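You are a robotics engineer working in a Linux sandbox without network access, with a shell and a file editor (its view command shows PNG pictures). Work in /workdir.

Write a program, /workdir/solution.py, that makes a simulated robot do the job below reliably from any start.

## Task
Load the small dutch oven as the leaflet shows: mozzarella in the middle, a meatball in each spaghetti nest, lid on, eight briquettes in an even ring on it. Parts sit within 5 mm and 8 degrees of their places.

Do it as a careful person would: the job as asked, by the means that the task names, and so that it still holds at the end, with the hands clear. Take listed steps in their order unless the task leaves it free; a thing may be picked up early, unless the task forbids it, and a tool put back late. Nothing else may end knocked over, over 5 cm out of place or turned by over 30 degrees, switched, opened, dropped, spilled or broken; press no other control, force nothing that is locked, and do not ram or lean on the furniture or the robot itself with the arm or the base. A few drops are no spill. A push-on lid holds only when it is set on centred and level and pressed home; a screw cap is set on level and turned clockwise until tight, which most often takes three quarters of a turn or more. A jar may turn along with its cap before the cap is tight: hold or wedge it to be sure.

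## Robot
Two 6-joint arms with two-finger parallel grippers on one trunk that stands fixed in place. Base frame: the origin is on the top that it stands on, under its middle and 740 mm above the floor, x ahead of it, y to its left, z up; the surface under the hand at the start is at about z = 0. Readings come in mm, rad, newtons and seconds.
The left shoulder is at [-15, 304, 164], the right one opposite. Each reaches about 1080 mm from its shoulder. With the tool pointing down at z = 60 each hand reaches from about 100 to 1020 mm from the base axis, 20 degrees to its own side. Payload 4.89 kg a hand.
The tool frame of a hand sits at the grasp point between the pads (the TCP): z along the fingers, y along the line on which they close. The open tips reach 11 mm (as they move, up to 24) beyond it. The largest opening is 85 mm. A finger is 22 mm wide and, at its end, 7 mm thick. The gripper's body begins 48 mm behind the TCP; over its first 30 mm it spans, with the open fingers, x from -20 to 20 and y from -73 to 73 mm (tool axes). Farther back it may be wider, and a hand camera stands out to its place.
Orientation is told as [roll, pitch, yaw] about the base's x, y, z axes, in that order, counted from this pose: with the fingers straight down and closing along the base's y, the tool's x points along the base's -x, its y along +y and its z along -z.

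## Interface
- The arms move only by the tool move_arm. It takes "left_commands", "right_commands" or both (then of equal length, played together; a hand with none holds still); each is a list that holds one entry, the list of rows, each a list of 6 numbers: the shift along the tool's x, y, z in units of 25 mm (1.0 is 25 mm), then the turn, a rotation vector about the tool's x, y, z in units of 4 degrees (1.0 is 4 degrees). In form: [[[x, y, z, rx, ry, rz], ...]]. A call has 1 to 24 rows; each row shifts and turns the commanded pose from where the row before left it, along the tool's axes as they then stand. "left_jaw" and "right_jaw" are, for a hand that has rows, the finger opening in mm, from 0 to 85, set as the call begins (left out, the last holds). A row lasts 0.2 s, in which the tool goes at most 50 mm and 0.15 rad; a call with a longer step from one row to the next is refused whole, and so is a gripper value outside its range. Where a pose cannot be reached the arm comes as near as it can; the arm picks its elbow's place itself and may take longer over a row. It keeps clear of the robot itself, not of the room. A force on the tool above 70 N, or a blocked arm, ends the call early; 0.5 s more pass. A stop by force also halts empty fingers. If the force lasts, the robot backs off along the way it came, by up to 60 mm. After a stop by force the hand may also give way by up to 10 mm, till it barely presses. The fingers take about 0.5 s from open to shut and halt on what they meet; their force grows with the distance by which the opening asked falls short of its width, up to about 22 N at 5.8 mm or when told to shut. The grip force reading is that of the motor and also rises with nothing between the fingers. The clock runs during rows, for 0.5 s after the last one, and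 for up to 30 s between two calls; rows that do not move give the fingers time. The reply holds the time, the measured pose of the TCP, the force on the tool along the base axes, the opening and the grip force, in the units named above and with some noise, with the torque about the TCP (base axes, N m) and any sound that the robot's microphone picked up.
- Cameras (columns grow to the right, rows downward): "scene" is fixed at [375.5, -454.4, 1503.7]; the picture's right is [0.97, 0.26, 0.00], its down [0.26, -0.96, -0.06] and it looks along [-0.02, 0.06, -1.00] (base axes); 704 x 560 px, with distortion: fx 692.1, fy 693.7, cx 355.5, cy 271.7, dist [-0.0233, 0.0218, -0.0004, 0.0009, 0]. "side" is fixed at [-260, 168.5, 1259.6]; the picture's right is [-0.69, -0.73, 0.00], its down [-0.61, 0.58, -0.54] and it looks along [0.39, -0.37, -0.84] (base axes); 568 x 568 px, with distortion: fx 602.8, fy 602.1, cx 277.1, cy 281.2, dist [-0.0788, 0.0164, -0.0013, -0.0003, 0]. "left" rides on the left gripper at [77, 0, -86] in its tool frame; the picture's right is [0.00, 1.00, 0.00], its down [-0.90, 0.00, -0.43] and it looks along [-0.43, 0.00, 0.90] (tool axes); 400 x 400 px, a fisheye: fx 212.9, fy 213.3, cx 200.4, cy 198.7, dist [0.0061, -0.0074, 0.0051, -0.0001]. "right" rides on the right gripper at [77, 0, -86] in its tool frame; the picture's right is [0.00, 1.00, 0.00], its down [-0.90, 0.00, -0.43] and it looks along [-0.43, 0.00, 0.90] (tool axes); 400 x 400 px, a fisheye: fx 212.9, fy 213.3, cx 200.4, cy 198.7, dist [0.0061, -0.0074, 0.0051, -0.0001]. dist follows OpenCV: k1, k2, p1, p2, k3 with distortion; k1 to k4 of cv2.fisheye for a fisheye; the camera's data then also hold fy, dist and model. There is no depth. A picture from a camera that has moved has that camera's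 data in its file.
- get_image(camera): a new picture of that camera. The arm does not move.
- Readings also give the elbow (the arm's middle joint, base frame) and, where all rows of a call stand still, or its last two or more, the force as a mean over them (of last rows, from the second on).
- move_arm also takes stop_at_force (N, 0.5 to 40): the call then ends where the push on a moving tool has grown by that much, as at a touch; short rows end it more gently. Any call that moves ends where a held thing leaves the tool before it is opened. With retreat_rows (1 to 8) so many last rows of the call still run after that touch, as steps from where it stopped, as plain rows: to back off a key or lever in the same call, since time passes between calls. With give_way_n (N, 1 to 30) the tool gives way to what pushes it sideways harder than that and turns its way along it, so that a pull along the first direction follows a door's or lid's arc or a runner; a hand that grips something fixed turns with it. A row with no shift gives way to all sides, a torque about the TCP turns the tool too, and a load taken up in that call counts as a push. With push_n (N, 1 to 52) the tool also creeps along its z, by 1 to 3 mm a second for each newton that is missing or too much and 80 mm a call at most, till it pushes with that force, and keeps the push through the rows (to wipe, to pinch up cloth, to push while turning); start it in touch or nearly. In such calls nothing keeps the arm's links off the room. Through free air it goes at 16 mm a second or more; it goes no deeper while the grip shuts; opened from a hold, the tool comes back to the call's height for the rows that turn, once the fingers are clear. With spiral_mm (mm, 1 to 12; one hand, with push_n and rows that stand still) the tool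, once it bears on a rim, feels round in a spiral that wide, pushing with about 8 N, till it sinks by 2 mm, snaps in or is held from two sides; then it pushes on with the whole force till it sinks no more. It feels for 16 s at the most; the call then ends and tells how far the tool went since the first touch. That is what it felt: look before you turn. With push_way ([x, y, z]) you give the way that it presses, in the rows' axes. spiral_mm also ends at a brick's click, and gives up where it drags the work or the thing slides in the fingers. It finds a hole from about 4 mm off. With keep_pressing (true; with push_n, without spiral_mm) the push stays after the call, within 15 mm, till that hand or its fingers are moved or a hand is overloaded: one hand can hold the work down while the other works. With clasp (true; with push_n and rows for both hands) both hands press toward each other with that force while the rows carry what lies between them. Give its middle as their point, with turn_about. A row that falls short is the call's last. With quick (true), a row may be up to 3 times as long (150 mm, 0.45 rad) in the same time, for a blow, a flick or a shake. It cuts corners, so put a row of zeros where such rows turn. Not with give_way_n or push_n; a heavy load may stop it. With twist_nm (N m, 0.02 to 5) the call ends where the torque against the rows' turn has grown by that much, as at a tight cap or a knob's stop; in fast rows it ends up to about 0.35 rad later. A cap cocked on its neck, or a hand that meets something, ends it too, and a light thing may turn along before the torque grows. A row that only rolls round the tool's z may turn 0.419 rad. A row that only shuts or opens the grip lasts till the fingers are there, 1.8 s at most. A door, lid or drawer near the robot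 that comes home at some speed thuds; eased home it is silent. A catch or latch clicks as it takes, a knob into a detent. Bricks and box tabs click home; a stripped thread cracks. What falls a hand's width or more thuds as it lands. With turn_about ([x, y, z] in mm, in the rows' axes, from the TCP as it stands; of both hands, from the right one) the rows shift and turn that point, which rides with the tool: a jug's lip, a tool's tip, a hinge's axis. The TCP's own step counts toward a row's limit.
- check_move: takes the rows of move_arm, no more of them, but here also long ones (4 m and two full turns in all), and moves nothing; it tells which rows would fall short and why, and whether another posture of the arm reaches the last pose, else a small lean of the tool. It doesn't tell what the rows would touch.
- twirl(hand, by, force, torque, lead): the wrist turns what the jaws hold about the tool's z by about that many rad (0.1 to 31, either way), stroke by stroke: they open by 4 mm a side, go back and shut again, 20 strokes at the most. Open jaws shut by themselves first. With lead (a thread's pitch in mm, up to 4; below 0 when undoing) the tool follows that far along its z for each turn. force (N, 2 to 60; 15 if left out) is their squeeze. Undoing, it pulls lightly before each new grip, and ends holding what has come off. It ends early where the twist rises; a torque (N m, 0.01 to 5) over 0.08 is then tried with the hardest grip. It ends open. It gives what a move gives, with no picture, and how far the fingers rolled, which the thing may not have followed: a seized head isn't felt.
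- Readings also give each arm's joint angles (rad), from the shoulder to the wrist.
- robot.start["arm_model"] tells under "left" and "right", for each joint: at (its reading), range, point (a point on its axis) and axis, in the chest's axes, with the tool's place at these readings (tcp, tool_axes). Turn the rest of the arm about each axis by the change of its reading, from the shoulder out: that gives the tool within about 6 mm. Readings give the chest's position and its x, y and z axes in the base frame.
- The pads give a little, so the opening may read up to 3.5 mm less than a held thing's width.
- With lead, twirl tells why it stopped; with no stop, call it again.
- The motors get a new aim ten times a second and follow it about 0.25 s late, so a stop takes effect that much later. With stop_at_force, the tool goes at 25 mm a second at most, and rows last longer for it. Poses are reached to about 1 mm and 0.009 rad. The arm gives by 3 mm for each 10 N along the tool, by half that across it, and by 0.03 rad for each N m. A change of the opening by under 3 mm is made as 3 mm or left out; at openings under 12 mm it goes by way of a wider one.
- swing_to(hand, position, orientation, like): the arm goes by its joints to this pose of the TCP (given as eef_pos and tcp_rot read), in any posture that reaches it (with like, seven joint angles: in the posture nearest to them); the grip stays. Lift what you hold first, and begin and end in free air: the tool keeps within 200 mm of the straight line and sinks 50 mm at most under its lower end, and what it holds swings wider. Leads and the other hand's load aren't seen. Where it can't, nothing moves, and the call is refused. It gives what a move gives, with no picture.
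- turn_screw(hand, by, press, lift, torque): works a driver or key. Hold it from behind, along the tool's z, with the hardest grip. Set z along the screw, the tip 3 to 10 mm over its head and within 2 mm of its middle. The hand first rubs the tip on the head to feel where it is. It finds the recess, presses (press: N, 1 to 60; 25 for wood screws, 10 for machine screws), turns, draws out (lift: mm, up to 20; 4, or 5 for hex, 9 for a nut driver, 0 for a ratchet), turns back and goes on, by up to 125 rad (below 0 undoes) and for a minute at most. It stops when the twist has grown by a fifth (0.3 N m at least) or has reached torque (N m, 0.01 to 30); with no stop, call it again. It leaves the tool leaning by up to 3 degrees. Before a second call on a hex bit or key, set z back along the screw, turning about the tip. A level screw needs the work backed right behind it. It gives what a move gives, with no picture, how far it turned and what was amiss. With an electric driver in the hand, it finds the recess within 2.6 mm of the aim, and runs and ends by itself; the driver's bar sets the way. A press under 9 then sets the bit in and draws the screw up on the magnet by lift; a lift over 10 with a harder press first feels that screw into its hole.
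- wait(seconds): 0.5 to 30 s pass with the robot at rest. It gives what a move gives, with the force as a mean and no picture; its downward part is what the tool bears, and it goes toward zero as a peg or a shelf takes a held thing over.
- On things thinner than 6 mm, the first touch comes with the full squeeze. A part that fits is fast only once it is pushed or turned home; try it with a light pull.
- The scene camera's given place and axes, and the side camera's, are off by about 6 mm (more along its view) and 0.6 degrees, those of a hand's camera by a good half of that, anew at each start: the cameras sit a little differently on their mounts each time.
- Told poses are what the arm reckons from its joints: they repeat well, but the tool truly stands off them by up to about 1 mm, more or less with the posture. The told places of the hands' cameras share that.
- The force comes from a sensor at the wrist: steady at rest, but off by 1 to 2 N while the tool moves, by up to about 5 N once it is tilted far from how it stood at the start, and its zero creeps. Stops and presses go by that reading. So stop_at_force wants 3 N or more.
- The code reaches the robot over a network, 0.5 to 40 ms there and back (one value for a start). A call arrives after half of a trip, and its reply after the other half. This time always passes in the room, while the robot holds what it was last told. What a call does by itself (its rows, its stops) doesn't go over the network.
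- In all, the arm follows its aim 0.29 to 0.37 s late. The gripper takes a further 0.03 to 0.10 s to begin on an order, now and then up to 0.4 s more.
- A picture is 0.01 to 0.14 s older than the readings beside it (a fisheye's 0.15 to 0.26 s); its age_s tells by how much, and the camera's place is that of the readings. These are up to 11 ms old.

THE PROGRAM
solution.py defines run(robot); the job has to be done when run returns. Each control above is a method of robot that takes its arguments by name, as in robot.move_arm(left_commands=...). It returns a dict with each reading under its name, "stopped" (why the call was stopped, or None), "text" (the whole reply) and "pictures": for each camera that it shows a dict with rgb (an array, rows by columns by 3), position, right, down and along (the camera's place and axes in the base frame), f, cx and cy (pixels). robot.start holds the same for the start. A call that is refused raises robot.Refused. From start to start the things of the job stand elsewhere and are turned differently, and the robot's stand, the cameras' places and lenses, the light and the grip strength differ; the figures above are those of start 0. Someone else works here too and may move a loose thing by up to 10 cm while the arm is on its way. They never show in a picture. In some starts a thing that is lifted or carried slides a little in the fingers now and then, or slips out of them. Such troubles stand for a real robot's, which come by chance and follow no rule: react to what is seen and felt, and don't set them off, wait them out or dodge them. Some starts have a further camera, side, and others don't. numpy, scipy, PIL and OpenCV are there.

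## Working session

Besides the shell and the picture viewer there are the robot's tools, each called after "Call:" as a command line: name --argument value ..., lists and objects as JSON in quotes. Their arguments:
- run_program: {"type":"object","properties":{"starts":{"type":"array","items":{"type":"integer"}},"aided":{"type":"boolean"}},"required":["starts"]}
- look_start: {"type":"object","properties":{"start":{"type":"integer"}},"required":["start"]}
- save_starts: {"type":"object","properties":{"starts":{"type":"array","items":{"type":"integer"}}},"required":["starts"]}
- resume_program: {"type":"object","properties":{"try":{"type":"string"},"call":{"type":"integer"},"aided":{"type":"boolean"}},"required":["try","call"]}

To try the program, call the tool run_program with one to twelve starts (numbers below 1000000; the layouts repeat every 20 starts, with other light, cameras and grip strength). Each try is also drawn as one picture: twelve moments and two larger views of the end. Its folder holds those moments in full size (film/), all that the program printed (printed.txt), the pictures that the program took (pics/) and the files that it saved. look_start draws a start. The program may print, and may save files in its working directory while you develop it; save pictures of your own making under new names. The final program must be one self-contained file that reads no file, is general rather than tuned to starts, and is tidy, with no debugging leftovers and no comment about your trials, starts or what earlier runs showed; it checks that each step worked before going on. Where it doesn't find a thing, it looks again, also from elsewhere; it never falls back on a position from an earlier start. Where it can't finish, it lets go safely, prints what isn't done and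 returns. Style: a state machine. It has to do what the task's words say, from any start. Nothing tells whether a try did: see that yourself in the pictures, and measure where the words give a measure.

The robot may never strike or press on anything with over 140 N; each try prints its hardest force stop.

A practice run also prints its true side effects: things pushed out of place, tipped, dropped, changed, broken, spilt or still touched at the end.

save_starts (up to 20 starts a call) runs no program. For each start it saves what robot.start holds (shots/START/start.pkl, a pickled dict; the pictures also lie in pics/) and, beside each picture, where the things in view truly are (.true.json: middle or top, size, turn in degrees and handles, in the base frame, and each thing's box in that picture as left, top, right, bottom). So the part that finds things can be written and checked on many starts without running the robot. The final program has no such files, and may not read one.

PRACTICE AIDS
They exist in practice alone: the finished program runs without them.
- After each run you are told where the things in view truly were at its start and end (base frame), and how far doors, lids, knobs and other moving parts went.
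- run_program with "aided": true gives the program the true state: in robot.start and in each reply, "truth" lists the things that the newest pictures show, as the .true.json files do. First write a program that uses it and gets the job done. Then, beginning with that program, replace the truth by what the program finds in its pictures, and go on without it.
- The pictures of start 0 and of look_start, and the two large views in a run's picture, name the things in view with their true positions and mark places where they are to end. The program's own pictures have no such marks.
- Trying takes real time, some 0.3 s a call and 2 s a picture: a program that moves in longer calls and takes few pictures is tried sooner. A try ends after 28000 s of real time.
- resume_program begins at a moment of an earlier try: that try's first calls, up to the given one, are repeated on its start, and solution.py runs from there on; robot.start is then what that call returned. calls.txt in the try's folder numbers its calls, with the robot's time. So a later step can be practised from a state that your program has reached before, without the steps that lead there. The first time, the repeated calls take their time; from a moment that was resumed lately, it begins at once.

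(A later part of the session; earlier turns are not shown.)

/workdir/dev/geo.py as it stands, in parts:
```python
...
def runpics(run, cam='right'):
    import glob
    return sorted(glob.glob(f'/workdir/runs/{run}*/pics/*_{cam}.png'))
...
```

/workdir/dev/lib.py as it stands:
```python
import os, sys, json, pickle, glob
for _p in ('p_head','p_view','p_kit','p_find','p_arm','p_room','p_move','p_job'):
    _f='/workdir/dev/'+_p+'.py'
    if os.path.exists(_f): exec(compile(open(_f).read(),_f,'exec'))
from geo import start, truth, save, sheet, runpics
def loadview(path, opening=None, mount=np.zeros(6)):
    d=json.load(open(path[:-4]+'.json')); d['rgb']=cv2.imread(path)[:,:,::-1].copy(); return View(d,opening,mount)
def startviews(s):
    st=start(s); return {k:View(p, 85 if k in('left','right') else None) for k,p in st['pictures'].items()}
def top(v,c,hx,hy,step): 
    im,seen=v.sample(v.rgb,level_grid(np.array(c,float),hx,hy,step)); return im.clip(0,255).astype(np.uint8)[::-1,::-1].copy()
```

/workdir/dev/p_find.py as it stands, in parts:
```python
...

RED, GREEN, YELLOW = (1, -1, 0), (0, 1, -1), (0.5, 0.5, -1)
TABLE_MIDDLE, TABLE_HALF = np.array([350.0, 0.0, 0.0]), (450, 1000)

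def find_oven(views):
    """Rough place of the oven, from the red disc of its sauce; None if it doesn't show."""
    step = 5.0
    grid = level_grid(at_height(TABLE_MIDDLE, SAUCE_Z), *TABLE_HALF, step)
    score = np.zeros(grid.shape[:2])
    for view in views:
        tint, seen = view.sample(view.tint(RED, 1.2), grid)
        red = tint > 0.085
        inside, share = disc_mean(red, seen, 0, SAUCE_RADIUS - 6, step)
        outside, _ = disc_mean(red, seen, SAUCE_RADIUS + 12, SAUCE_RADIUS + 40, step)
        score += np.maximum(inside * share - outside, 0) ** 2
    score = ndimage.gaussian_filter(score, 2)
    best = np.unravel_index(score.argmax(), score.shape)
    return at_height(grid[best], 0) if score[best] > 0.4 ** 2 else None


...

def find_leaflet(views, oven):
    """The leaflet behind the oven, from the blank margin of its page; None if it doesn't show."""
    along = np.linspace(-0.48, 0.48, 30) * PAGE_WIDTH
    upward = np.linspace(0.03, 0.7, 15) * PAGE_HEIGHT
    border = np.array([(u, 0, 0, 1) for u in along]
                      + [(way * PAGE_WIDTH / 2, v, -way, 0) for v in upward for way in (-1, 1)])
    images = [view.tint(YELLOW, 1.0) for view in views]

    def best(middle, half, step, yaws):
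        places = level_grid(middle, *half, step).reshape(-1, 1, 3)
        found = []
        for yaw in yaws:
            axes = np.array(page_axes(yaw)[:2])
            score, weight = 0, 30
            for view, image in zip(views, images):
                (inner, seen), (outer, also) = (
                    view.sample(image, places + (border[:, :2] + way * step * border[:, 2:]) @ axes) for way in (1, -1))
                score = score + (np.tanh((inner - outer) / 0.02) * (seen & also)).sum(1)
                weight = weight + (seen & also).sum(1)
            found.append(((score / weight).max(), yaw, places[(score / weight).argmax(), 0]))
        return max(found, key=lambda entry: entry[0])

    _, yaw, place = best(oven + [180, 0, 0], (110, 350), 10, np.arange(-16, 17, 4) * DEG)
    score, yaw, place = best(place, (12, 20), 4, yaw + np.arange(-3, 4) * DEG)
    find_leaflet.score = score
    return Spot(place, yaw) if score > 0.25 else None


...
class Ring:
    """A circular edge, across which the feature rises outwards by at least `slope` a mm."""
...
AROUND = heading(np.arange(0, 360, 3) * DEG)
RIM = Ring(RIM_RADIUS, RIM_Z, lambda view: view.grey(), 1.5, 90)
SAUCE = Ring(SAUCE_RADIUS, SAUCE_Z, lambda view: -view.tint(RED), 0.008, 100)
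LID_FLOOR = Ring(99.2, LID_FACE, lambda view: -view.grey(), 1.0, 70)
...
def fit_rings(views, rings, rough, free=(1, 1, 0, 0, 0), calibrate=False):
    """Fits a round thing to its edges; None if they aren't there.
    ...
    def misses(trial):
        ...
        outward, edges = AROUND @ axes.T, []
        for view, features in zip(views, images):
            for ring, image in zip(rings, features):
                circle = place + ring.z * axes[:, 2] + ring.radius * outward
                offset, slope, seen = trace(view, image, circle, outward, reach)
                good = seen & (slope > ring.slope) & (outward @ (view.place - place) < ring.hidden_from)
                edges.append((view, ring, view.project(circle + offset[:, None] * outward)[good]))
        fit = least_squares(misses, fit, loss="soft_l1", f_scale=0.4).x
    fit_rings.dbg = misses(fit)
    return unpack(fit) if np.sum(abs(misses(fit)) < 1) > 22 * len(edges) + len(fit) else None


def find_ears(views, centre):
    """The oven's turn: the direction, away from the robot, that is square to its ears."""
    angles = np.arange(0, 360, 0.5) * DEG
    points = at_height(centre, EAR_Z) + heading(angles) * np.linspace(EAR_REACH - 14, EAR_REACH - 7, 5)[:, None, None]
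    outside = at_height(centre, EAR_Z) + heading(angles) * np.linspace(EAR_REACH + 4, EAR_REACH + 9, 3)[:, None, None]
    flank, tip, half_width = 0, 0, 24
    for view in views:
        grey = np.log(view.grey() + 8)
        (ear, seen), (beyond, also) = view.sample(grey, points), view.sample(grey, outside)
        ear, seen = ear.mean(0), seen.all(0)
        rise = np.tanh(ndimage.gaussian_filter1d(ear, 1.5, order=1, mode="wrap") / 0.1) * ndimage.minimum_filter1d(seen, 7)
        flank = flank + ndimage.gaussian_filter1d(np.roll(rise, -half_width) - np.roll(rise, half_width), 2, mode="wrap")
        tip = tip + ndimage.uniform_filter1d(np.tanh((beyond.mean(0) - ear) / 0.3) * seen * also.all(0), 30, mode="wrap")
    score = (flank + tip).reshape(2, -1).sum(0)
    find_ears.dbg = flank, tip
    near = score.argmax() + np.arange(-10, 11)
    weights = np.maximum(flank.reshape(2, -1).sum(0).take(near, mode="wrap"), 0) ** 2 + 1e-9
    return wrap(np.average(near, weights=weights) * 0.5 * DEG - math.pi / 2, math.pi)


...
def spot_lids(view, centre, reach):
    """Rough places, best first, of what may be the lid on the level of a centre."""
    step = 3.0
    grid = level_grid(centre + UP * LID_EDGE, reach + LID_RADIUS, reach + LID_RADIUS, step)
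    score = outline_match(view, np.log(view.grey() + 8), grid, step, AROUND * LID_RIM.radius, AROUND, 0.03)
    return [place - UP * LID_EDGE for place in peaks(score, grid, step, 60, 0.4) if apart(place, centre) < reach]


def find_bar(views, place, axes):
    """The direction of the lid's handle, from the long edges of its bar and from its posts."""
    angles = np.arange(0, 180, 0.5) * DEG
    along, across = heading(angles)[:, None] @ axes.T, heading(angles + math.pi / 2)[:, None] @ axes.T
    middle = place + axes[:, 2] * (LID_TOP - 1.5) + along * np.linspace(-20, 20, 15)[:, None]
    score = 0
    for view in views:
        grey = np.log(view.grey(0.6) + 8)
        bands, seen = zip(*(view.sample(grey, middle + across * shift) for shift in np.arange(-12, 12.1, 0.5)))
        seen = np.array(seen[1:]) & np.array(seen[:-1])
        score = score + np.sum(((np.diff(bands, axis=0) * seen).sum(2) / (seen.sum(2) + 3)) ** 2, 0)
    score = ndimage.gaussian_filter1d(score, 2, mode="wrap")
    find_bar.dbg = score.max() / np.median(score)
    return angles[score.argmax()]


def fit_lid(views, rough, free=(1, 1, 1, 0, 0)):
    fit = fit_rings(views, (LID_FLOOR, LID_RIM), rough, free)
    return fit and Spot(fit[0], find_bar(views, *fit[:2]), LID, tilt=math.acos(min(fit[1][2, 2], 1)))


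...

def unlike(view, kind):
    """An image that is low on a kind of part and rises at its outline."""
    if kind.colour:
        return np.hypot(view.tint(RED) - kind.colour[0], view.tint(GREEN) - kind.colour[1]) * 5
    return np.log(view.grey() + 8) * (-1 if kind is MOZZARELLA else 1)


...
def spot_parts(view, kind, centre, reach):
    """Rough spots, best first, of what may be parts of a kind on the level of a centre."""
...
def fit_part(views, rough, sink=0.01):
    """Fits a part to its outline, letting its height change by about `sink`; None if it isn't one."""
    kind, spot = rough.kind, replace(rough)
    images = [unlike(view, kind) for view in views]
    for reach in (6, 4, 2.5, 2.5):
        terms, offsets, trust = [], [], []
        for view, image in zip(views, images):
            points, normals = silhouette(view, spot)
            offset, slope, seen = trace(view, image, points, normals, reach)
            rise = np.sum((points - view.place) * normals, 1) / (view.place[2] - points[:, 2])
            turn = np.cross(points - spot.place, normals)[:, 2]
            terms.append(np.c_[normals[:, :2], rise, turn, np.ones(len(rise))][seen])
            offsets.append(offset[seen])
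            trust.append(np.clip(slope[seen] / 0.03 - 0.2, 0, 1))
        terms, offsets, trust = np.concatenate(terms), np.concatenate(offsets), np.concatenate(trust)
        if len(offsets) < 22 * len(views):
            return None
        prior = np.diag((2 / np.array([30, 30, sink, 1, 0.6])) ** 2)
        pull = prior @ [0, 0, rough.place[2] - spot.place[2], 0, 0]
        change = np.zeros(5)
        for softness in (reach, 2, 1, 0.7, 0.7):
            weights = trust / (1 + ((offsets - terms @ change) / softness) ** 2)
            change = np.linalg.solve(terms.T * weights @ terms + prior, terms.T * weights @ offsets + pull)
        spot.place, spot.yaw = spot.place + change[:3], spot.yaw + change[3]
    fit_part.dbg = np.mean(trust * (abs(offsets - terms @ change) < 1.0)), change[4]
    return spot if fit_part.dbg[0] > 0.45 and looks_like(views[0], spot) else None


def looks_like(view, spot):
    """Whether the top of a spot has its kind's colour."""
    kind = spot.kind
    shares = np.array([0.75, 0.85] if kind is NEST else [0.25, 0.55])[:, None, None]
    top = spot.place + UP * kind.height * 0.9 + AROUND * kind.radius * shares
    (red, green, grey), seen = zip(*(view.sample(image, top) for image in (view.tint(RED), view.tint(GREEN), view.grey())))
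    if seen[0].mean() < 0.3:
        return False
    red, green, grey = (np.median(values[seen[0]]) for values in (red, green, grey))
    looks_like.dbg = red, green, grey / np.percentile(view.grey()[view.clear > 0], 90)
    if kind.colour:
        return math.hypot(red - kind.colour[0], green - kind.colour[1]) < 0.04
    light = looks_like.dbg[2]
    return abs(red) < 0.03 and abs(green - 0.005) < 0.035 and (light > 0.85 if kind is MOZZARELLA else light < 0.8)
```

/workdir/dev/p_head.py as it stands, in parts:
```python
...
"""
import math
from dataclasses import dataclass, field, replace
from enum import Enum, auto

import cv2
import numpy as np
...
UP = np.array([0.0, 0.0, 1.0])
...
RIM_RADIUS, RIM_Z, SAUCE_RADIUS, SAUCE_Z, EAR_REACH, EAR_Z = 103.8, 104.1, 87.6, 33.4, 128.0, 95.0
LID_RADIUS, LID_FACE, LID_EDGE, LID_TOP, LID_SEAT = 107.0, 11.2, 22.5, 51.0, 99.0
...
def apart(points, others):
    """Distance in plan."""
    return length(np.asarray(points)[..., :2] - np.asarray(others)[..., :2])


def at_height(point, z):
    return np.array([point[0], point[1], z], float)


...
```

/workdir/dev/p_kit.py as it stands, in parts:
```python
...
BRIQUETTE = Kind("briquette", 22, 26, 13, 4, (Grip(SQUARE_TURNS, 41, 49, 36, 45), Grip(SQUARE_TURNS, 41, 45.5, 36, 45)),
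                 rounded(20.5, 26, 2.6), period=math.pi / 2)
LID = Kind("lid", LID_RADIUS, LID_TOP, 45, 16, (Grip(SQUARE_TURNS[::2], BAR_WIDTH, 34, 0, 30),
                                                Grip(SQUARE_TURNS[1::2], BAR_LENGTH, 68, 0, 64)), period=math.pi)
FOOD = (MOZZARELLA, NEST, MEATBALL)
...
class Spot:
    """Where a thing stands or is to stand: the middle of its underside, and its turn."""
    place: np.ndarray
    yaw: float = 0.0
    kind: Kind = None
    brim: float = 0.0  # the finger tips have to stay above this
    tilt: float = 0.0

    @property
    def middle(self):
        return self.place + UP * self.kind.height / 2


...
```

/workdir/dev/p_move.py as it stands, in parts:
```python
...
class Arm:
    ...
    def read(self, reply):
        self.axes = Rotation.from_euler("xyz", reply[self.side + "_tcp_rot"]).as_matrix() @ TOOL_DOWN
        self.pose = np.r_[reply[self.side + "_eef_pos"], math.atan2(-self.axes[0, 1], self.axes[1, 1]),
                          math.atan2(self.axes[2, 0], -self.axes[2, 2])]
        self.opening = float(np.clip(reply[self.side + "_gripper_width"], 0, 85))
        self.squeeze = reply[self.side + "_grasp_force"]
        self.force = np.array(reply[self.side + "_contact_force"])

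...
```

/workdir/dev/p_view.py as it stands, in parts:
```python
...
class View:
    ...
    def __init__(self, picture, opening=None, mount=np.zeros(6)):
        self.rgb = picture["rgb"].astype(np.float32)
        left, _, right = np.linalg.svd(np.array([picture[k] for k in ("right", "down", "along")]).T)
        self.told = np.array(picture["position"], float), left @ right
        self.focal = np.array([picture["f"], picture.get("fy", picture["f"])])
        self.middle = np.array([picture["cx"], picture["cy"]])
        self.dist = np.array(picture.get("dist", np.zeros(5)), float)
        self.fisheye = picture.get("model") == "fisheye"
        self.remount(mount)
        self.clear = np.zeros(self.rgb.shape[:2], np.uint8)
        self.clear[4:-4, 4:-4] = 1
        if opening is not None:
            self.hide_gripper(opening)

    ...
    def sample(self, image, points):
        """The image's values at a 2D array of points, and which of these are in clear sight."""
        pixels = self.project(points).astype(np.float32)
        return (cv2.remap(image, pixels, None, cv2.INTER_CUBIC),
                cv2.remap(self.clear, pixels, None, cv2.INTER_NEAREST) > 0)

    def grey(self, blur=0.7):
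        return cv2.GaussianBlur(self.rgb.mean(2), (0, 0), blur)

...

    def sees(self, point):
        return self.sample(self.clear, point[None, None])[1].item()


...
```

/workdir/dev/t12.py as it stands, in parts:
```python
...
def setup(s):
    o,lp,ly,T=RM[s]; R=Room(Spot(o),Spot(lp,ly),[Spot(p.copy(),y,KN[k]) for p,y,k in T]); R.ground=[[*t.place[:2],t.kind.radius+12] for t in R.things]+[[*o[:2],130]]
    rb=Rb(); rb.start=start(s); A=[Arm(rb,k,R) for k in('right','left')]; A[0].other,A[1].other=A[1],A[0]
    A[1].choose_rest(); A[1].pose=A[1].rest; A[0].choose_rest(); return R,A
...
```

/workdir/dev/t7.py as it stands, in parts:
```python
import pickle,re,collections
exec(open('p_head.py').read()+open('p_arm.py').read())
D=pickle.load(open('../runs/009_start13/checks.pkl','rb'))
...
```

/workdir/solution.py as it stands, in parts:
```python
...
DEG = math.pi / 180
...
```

View /workdir/pics/a.png

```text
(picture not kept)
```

```bash
cd /workdir/dev && cat > t18.py <<'EOF'
from lib import *
import time
np.set_printoptions(precision=1,suppress=True,linewidth=200)
F=runpics('010')[1:]; log=pickle.load(open(glob.glob('/workdir/runs/010*/log.pkl')[0],'rb'))
M=np.load('M13.npy')
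print([ (i,l[0]) for i,l in enumerate(log) if l[0]=='look'])
for i,l in enumerate(log):
    if l[0]!='look' or i<36: continue
    v=loadview(F[i],45,M); T=[t for t in l[1] if 'briq' in t['name'] and t['centre'][2]>100]
    lid=[t for t in l[1] if 'lid' in t['name']][0]
    f=fit_lid([v],np.array([324,-100,99.]),(1,1,1,1,1)); print(i,'lid',lid['centre'],lid['tilt'],lid['foot_top_z'],f and (f.place,f.yaw/DEG,f.tilt/DEG))
    t0=time.time()
    for r in spot_parts(v,BRIQUETTE,np.array([324,-100,117.]),100):
        fit_part.dbg=None; g=fit_part([v],r); t=min(T,key=lambda t:apart(np.array(t['centre']),r.place)) if T else None
        print('   ',r.place,round(r.yaw/DEG),g and (g.place,round(g.yaw/DEG)),np.round(fit_part.dbg,2) if fit_part.dbg else None,t and (t['centre'],t['yaw']))
    print(time.time()-t0)
EOF
python t18.py
```

```text
[(16, 'look'), (29, 'look'), (30, 'look'), (36, 'look'), (37, 'look'), (42, 'look'), (55, 'look'), (72, 'look'), (73, 'look'), (74, 'look'), (75, 'look')]
36 lid [326.0, -105.0, 130.0] 10 [78.0, 182.0] (array([337.2, -92.8, 115. ]), np.float64(160.5), 21.841574342124424)
    [ 377.5 -180.   117. ] 0 None [ 0.3 -0. ] None
    [320.5 -96.  117. ] 15 None [0.4 0.1] None
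    [ 410.5 -117.   117. ] 45 None [ 0.3 -0. ] None
    [ 253. -150.  117.] 60 None [0.3 0. ] None
    [415. -81. 117.] 75 None [0.3 0. ] None
0.07447695732116699
37 lid [326.0, -105.0, 130.0] 10 [78.0, 182.0] (array([331.3, -88.2, 114.7]), np.float64(84.5), 16.45329548552115)
    [ 320.5 -103.5  117. ] 75 (array([ 317.7, -103.3,  117. ]), 94) [0.5 0.1] None
    [ 350.5 -189.   117. ] 15 None [0.4 0. ] None
    [ 251.5 -147.   117. ] 45 None [0.3 0.1] None
0.10607290267944336
42 lid [326.0, -105.0, 130.0] 10 [78.0, 182.0] (array([331.8, -92. , 115.9]), np.float64(87.5), 17.69969259946304)
    [ 386.5 -108.   117. ] 60 (array([ 394.1, -108.1,  117. ]), 46) [ 0.5 -0.2] ([402.0, -108.0, 119.0], 2.0)
    [ 386.5 -174.   117. ] 45 None [0.4 0. ] ([402.0, -108.0, 119.0], 2.0)
    [320.5 -94.5 117. ] 15 None [ 0.4 -0.1] ([402.0, -108.0, 119.0], 2.0)
    [ 251.5 -148.5  117. ] 45 None [0.3 0.1] ([402.0, -108.0, 119.0], 2.0)
    [232. -96. 117.] 60 None [ 0.3 -0. ] ([402.0, -108.0, 119.0], 2.0)
0.11897945404052734
55 lid [322.0, -97.0, 131.0] 0 [106.0, 157.0] (array([335.1, -92.9, 115.6]), np.float64(167.5), 17.339320336898787)
    [ 386.5 -103.5  117. ] 0 (array([ 394.8, -103.8,  117. ]), 2) [0.5 0.1] ([399.0, -104.0, 130.0], -3.0)
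    [373.  -49.5 117. ] 45 (array([374.8, -49.1, 117. ]), 54) [ 0.7 -0.1] ([378.0, -47.0, 130.0], -131.0)
    [304. -63. 117.] 60 None [ 0.3 -0.1] ([274.0, -49.0, 130.0], -44.0)
    [ 386.5 -174.   117. ] 45 None [0.4 0. ] ([399.0, -104.0, 130.0], -3.0)
    [355. -21. 117.] 60 None [0.4 0.1] ([332.0, -37.0, 130.0], -88.0)
    [346. -63. 117.] 15 None [ 0.3 -0. ] ([332.0, -37.0, 130.0], -88.0)
    [254.5 -45.  117. ] 60 None [ 0.4 -0. ] ([274.0, -49.0, 130.0], -44.0)
    [ 250.  -142.5  117. ] 45 None [ 0.3 -0. ] ([274.0, -49.0, 130.0], -44.0)
    [ 314.5 -109.5  117. ] 75 None [ 0.3 -0.3] ([274.0, -49.0, 130.0], -44.0)
    [265.  -22.5 117. ] 0 None [ 0.2 -0.1] ([274.0, -49.0, 130.0], -44.0)
0.19055819511413574
72 lid [322.0, -104.0, 131.0] 12 [73.0, 188.0] (array([ 309.1, -109.7,  117.3]), np.float64(98.5), 15.653737817407848)
    [389.5 -76.5 117. ] 0 (array([390.9, -74.4, 117. ]), -4) [0.6 0.1] ([393.0, -69.0, 122.0], -126.0)
    [ 374.5 -183.   117. ] 0 None [ 0.3 -0.1] ([379.0, -154.0, 112.0], -46.0)
    [325.  -79.5 117. ] 30 None [ 0.4 -0.2] ([349.0, -65.0, 130.0], -77.0)
    [ 368.5 -141.   117. ] 30 (array([ 373.7, -147.4,  117. ]), 38) [0.6 0.3] ([379.0, -154.0, 112.0], -46.0)
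    [ 275.5 -105.   117. ] 15 None [ 0.4 -0.3] ([270.0, -124.0, 135.0], -47.0)
    [ 382. -111.  117.] 15 (array([ 389. , -112.7,  117. ]), -1) [0.5 0.2] ([400.0, -113.0, 115.0], 6.0)
    [ 250.  -157.5  117. ] 45 None [0.4 0.3] ([283.0, -168.0, 126.0], -119.0)
    [ 284.5 -159.   117. ] 15 None [0.4 0.1] ([283.0, -168.0, 126.0], -119.0)
    [ 299.5 -108.   117. ] 15 None [ 0.4 -0.2] ([300.0, -95.0, 141.0], 168.0)
    [ 413.5 -106.5  117. ] 0 None [ 0.3 -0. ] ([400.0, -113.0, 115.0], 6.0)
    [ 334. -162.  117.] 75 (array([ 338.7, -169.2,  117. ]), 90) [0.6 0.1] ([339.0, -181.0, 115.0], -93.0)
    [ 310.  -175.5  117. ] 0 None [0.4 0.1] ([283.0, -168.0, 126.0], -119.0)
    [374.5 -42.  117. ] 45 None [0.4 0.1] ([393.0, -69.0, 122.0], -126.0)
    [ 301. -132.  117.] 0 (array([ 301. , -130.5,  117. ]), -15) [ 0.5 -0.3] ([270.0, -124.0, 135.0], -47.0)
0.370664119720459
73 lid [322.0, -104.0, 131.0] 13 [73.0, 188.0] (array([333.3, -84.7, 114.4]), np.float64(175.5), 21.45256557486488)
    [347.5 -64.5 117. ] 30 (array([348.3, -65.2, 117. ]), 13) [0.9 0.6] ([349.0, -65.0, 130.0], -77.0)
    [ 382.  -109.5  117. ] 0 (array([ 389.4, -111.7,  117. ]), 2) [0.6 0.4] ([399.0, -115.0, 115.0], 4.0)
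    [ 370.  -130.5  117. ] 60 None [0.5 0.1] ([380.0, -156.0, 112.0], -45.0)
    [325.  -82.5 117. ] 15 (array([326.2, -86.7, 117. ]), 24) [ 0.5 -0.5] ([300.0, -96.0, 141.0], 168.0)
    [ 371.5 -184.5  117. ] 75 None [0.3 0.1] ([380.0, -156.0, 112.0], -45.0)
    [ 274. -105.  117.] 15 None [ 0.4 -0.2] ([270.0, -124.0, 135.0], -47.0)
    [ 253.  -160.5  117. ] 60 None [0.3 0.1] ([283.0, -168.0, 126.0], -119.0)
    [ 286.  -157.5  117. ] 30 (array([ 284.4, -161.1,  117. ]), 30) [ 0.5 -0.3] ([283.0, -168.0, 126.0], -119.0)
    [ 299.5 -108.   117. ] 15 None [ 0.4 -0.4] ([300.0, -96.0, 141.0], 168.0)
    [388.  -82.5 117. ] 15 (array([389.5, -76.6, 117. ]), 20) [ 0.7 -0.1] ([394.0, -72.0, 123.0], -123.0)
    [ 299.5 -132.   117. ] 0 (array([ 300.5, -130. ,  117. ]), -16) [ 0.5 -0.4] ([270.0, -124.0, 135.0], -47.0)
    [ 332.5 -165.   117. ] 15 (array([ 335.9, -170.4,  117. ]), 49) [0.5 0.1] ([339.0, -181.0, 115.0], -93.0)
0.5016889572143555
74 lid [320.0, -102.0, 131.0] 7 [86.0, 176.0] (array([ 309.4, -117.4,  114.5]), np.float64(38.5), 16.969759048758263)
    [290.5 -30.  117. ] 15 (array([287.4, -25.9, 117. ]), 15) [0.6 0.1] ([288.0, -29.0, 139.0], 13.0)
    [ 281.5 -156.   117. ] 45 (array([ 280.1, -162.8,  117. ]), 56) [0.5 0.2] ([282.0, -167.0, 128.0], -119.0)
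    [296.5 -57.  117. ] 0 (array([298.1, -57.2, 117. ]), 0) [ 0.5 -0.1] ([288.0, -29.0, 139.0], 13.0)
    [ 331.  -163.5  117. ] 45 None [0.6 0.1] ([339.0, -180.0, 121.0], -93.0)
    [ 242.5 -157.5  117. ] 75 None [0.4 0.1] ([282.0, -167.0, 128.0], -119.0)
    [ 272.5 -108.   117. ] 15 (array([ 275. , -110.4,  117. ]), 7) [ 0.5 -0.4] ([268.0, -122.0, 133.0], -47.0)
    [ 295.  -106.5  117. ] 15 None [ 0.5 -0.3] ([298.0, -94.0, 140.0], 173.0)
    [ 367. -138.  117.] 30 (array([ 372. , -143.6,  117. ]), 19) [ 0.6 -0.2] ([381.0, -156.0, 119.0], -46.0)
    [293.5  -7.5 117. ] 75 None [ 0.5 -0.1] ([288.0, -29.0, 139.0], 13.0)
    [377.5 -73.5 117. ] 45 (array([384.9, -72.9, 117. ]), 57) [0.6 0.5] ([389.0, -72.0, 125.0], -109.0)
    [325. -12. 117.] 0 None [ 0.3 -0. ] ([288.0, -29.0, 139.0], 13.0)
    [ 383.5 -111.   117. ] 45 (array([ 388.2, -113.2,  117. ]), 83) [ 0.6 -0. ] ([399.0, -114.0, 121.0], 3.0)
    [ 295.  -130.5  117. ] 75 None [ 0.4 -0.3] ([268.0, -122.0, 133.0], -47.0)
    [ 229. -114.  117.] 0 None [0.3 0.2] ([268.0, -122.0, 133.0], -47.0)
0.496840238571167
75 lid [322.0, -104.0, 130.0] 12 [75.0, 186.0] (array([317.3, -92.6, 110.9]), np.float64(83.0), 2.9445732224098653)
    [ 316.  -196.5  117. ] 45 None [ 0.2 -0.1] ([341.0, -181.0, 116.0], -93.0)
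    [289. -45. 117.] 45 None [ 0.4 -0.4] ([300.0, -36.0, 144.0], -28.0)
    [ 371.5 -109.5  117. ] 75 (array([ 378.8, -114.6,  117. ]), 90) [ 0.5 -0.2] ([400.0, -115.0, 116.0], 4.0)
    [ 286. -105.  117.] 45 None [ 0.3 -0.2] ([301.0, -96.0, 141.0], 169.0)
    [ 251.5 -157.5  117. ] 45 None [ 0.3 -0.2] ([273.0, -126.0, 134.0], -47.0)
    [ 311.5 -166.5  117. ] 0 (array([ 310.2, -165.4,  117. ]), -13) [ 0.5 -0.3] ([289.0, -172.0, 127.0], -117.0)
    [419.5 -87.  117. ] 0 None [0.5 0. ] ([391.0, -73.0, 123.0], -109.0)
    [314.5 -91.5 117. ] 75 (array([312.1, -92.2, 117. ]), 69) [ 0.6 -0.2] ([301.0, -96.0, 141.0], 169.0)
    [ 310.  -139.5  117. ] 75 (array([ 314.2, -138.2,  117. ]), 60) [ 0.5 -0.1] ([289.0, -172.0, 127.0], -117.0)
    [334.   -1.5 117. ] 15 None [ 0.3 -0.1] ([300.0, -36.0, 144.0], -28.0)
    [ 334. -138.  117.] 75 None [ 0.4 -0. ] ([341.0, -181.0, 116.0], -93.0)
    [ 284.5 -160.5  117. ] 15 (array([ 284.2, -166.5,  117. ]), -18) [0.5 0. ] ([289.0, -172.0, 127.0], -117.0)
    [347.5 -99.  117. ] 75 (array([ 349.5, -100.6,  117. ]), 81) [ 0.5 -0.3] ([301.0, -96.0, 141.0], 169.0)
    [ 370. -183.  117.] 75 None [ 0.5 -0.1] ([341.0, -181.0, 116.0], -93.0)
0.45830321311950684
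```

```bash
cd /workdir/dev && cp -r . ../dev_bak1 && python - <<'EOF'
import re
def sub(f,a,b,n=1):
    s=open(f).read(); assert a in s,(f,a); open(f,'w').write(s.replace(a,b) if n==0 else s.replace(a,b,n))
sub('p_head.py','import math\n','import math\nfrom collections import Counter\n')
sub('p_head.py','from enum import Enum, auto\n','from enum import Enum, auto\nfrom functools import cached_property\n')
s=open('p_view.py').read()
i=s.index('    def grey(self'); j=s.index('    def sees(')
s=s[:i]+'''    @cached_property
    def grey(self):
        return self.rgb.mean(2)

    @cached_property
    def shade(self):
        return np.log(self.grey + 8)

    @cached_property
    def white(self):
        """The grey level of the bright things in view."""
        return np.percentile(self.grey[self.clear > 0], 90)

    @cached_property
    def red(self):
        return self.tint(1, -1, 0)

    @cached_property
    def green(self):
        return self.tint(0, 1, -1)

    def tint(self, *weights):
        """A difference of colour channels, free of brightness and of the camera's colour cast."""
        tint = self.rgb @ np.float32(weights) / (3 * self.grey + 20)
        return tint - np.median(tint[(self.clear > 0) & (np.ptp(self.rgb, axis=2) < 0.2 * self.grey + 2)])

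'''+s[j:]
s=s.replace('self.rgb = picture["rgb"].astype(np.float32)','self.rgb = cv2.GaussianBlur(picture["rgb"].astype(np.float32), (0, 0), 0.7)')
open('p_view.py','w').write(s)
f='p_find.py'
sub(f,'RED, GREEN, YELLOW = (1, -1, 0), (0, 1, -1), (0.5, 0.5, -1)\n','')
sub(f,'view.sample(view.tint(RED, 1.2), grid)','view.sample(cv2.GaussianBlur(view.red, (0, 0), 1), grid)')
sub(f,'''def find_leaflet(views, oven):''','def find_leaflet(view, oven):')
sub(f,'''    images = [view.tint(YELLOW, 1.0) for view in views]
''','''    yellow = cv2.GaussianBlur(view.tint(0.5, 0.5, -1), (0, 0), 0.7)
''')
sub(f,'''            score, weight = 0, 30
            for view, image in zip(views, images):
                (inner, seen), (outer, also) = (
                    view.sample(image, places + (border[:, :2] + way * step * border[:, 2:]) @ axes) for way in (1, -1))
                score = score + (np.tanh((inner - outer) / 0.02) * (seen & also)).sum(1)
                weight = weight + (seen & also).sum(1)
            found.append(((score / weight).max(), yaw, places[(score / weight).argmax(), 0]))
''','''            (inner, seen), (outer, also) = (
                view.sample(yellow, places + (border[:, :2] + way * step * border[:, 2:]) @ axes) for way in (1, -1))
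            score = (np.tanh((inner - outer) / 0.02) * (seen & also)).sum(1) / ((seen & also).sum(1) + 30)
            found.append((score.max(), yaw, places[score.argmax(), 0]))
''')
sub(f,'    find_leaflet.score = score\n','')
sub(f,'view.grey()','view.grey',0)
sub(f,'view.tint(RED)','view.red',0)
sub(f,'view.tint(GREEN)','view.green',0)
sub(f,'    fit_rings.dbg = misses(fit)\n','')
sub(f,'    find_ears.dbg = flank, tip\n','')
sub(f,'    find_bar.dbg = score.max() / np.median(score)\n','')
sub(f,'''        grey = np.log(view.grey + 8)
        (ear, seen), (beyond, also) = view.sample(grey, points), view.sample(grey, outside)''','''        (ear, seen), (beyond, also) = view.sample(view.shade, points), view.sample(view.shade, outside)''')
sub(f,'''        grey = np.log(view.grey(0.6) + 8)
        bands, seen = zip(*(view.sample(grey, middle''','''        bands, seen = zip(*(view.sample(view.shade, middle''')
sub(f,'np.log(view.grey + 8)','view.shade',0)
sub(f,'''    fit = fit_rings(views, (LID_FLOOR, LID_RIM), rough, free)
    return fit and Spot(fit[0], find_bar(views, *fit[:2]), LID, tilt=math.acos(min(fit[1][2, 2], 1)))
''','''    """The lid near a rough place, or None. A tilted lid is given the place under its handle."""
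    fit = fit_rings(views, LID_RINGS, rough, free)
    if fit is None:
        return None
    place, axes, _ = fit
    return Spot(place + (axes[:, 2] - UP) * LID.grip_z, find_bar(views, place, axes), LID,
                tilt=math.acos(min(axes[2, 2], 1)))
''')
sub(f,'''RIM = Ring(RIM_RADIUS, RIM_Z, lambda view: view.grey, 1.5, 90)
SAUCE = Ring(SAUCE_RADIUS, SAUCE_Z, lambda view: -view.red, 0.008, 100)
LID_FLOOR = Ring(99.2, LID_FACE, lambda view: -view.grey, 1.0, 70)
LID_RIM = Ring(104.6, LID_EDGE, lambda view: view.grey, 1.5, 70)
''','''OVEN_RINGS = (Ring(SAUCE_RADIUS, SAUCE_Z, lambda view: -view.red, 0.008, 100),
              Ring(RIM_RADIUS, RIM_Z, lambda view: view.grey, 1.5, 90))
LID_RINGS = (Ring(99.2, LID_FACE, lambda view: -view.grey, 1.0, 70),
             Ring(104.6, LID_EDGE, lambda view: view.grey, 1.5, 70))
''')
sub(f,'AROUND * LID_RIM.radius','AROUND * LID_RINGS[1].radius')
sub(f,'''    fit_part.dbg = np.mean(trust * (abs(offsets - terms @ change) < 1.0)), change[4]
    return spot if fit_part.dbg[0] > 0.45 and looks_like(views[0], spot) else None
''','''    spot.match = np.mean(trust * (abs(offsets - terms @ change) < 1.0))
    return spot if spot.match > LEAST_MATCH and looks_like(views[0], spot) else None
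''')
sub(f,'''def unlike(view, kind):''','''LEAST_MATCH = 0.62


def unlike(view, kind):''')
sub(f,'''    looks_like.dbg = red, green, grey / np.percentile(view.grey[view.clear > 0], 90)
''','')
sub(f,'''    light = looks_like.dbg[2]
''','''    light = grey / view.white
''')
sub('p_kit.py','    tilt: float = 0.0\n','    tilt: float = 0.0\n    match: float = 1.0  # the share of its outline that showed in the picture\n')
EOF
cat > t19.py <<'EOF'
from t12 import *
np.set_printoptions(precision=1,suppress=True,linewidth=200)
M=np.load('M13.npy'); V=[loadview(f,85,M) for f in runpics('005')]; R,A=setup(13)
LEAST_MATCH=0.4
import lib; lib.LEAST_MATCH=0.4
for i in (1,2,6,7,11,12,16,17):
    v=V[i]; t0=time.time(); out=[]
    for kind in (*FOOD,BRIQUETTE):
        T=[t for t in R.things if t.kind is kind]; rough=spot_parts(v,kind,at_height(v.place,4),450 if i<8 else 200)
        for r in rough:
            f=fit_part([v],r)
            if f:
                t=min(T,key=lambda t:apart(t.place,f.place)); out.append('%s%s q%.2f'%(kind.name[:2],(f.place-t.place)[:2].round(1),f.match))
        out.append('(%d)'%len(rough))
    print(i,' '.join(out),round(time.time()-t0,1))
EOF
python t19.py
```

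```text
1 mo[  73.1 -158. ] q0.42 mo[ 87.2 -82.6] q0.46 mo[ 101.4 -233.3] q0.46 mo[ 198.3 -530.8] q0.46 (30) ne[-1.3 -0.2] q0.83 ne[-0.8 -0.3] q0.93 (3) (30) br[ 186.7 -206.3] q0.56 br[-1.3 -1.2] q0.98 br[-12.6 -25.1] q0.43 br[-1.5 -1.6] q0.88 br[-1.7 -1. ] q0.88 br[-2.1 -0.5] q0.80 br[-2.7 -2.3] q0.64 br[-220.1 -172.1] q0.42 br[-225.  -197.1] q0.44 br[-171.2 -305.7] q0.44 (28) 1.0
2 mo[ 199.  -538.1] q0.47 (28) (0) (27) br[  41.7 -439.9] q0.51 br[ 173.4 -308.7] q0.41 br[  77.6 -358.7] q0.45 br[ 175.8 -357.8] q0.45 (28) 0.9
6 mo[  63.5 -221.6] q0.67 (28) (1) (28) br[-463.1 -117.9] q0.48 br[-179.9 -449.3] q0.41 (27) 0.9
7 mo[ -48.4 -200. ] q0.53 mo[-26.4 -92. ] q0.42 mo[ -37.6 -149.8] q0.45 mo[ 347.2 -423.5] q0.41 (26) ne[ 0.7 -1.4] q0.93 ne[ 0.5 -2.6] q0.83 (6) me[ 1.  -1.4] q0.92 me[ 1.4 -2.1] q1.00 me[ 2.2 -2.1] q1.00 (28) br[-0.2 -1.3] q0.90 br[-1.4 -0.7] q0.88 br[-0.5 -1.1] q0.90 br[-0.8 -1.6] q0.86 br[-0.8 -1.1] q0.83 br[  52.9 -189.1] q0.46 br[-0.4 -2.5] q0.77 br[  4.7 -25.1] q0.47 br[-168.3 -303.7] q0.41 (30) 1.0
11 mo[ 0.4 -1.6] q0.93 mo[ 75.1 -71.1] q0.40 mo[  55.7 -206.5] q0.53 mo[ -52.8 -187.2] q0.44 mo[93.9 -5.8] q0.45 (21) ne[-1.8 -0.7] q1.00 ne[-2.3 -0.7] q0.97 ne[-1.7  0.5] q1.00 (4) me[-0.8 -0.7] q1.00 me[-1.7 -0.5] q1.00 me[-1.5 -0.2] q1.00 (10) (7) 0.3
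12 mo[ 0.8 -2.2] q0.80 mo[  62.5 -136.9] q0.46 mo[ 74.8 -70.9] q0.44 mo[  55.9 -202.7] q0.53 (21) ne[-1.  -0.3] q1.00 ne[-0.6  0.8] q0.92 ne[-0.9 -0.7] q0.98 (5) me[-0.6 -0.1] q1.00 me[ 0.2 -0.6] q1.00 me[-0.6  0.3] q1.00 (11) (11) 0.3
16 (22) (1) (5) br[-2.5  0. ] q1.00 br[-1.9  0.1] q1.00 br[-1.7 -0.6] q1.00 br[-1.4 -0.3] q1.00 br[-2.2 -0.5] q1.00 br[-2.7 -0.5] q1.00 br[-1.9 -0.6] q1.00 br[-2.3  0.2] q1.00 (16) 0.3
17 (21) (2) (3) br[-1.   0.7] q1.00 br[-1.  0.] q1.00 br[-0.6  0.7] q1.00 br[-0.6  0.1] q1.00 br[-0.5 -0.4] q0.98 br[-0.1  0.7] q0.99 br[-1.2  1.4] q0.89 (18) 0.3
```

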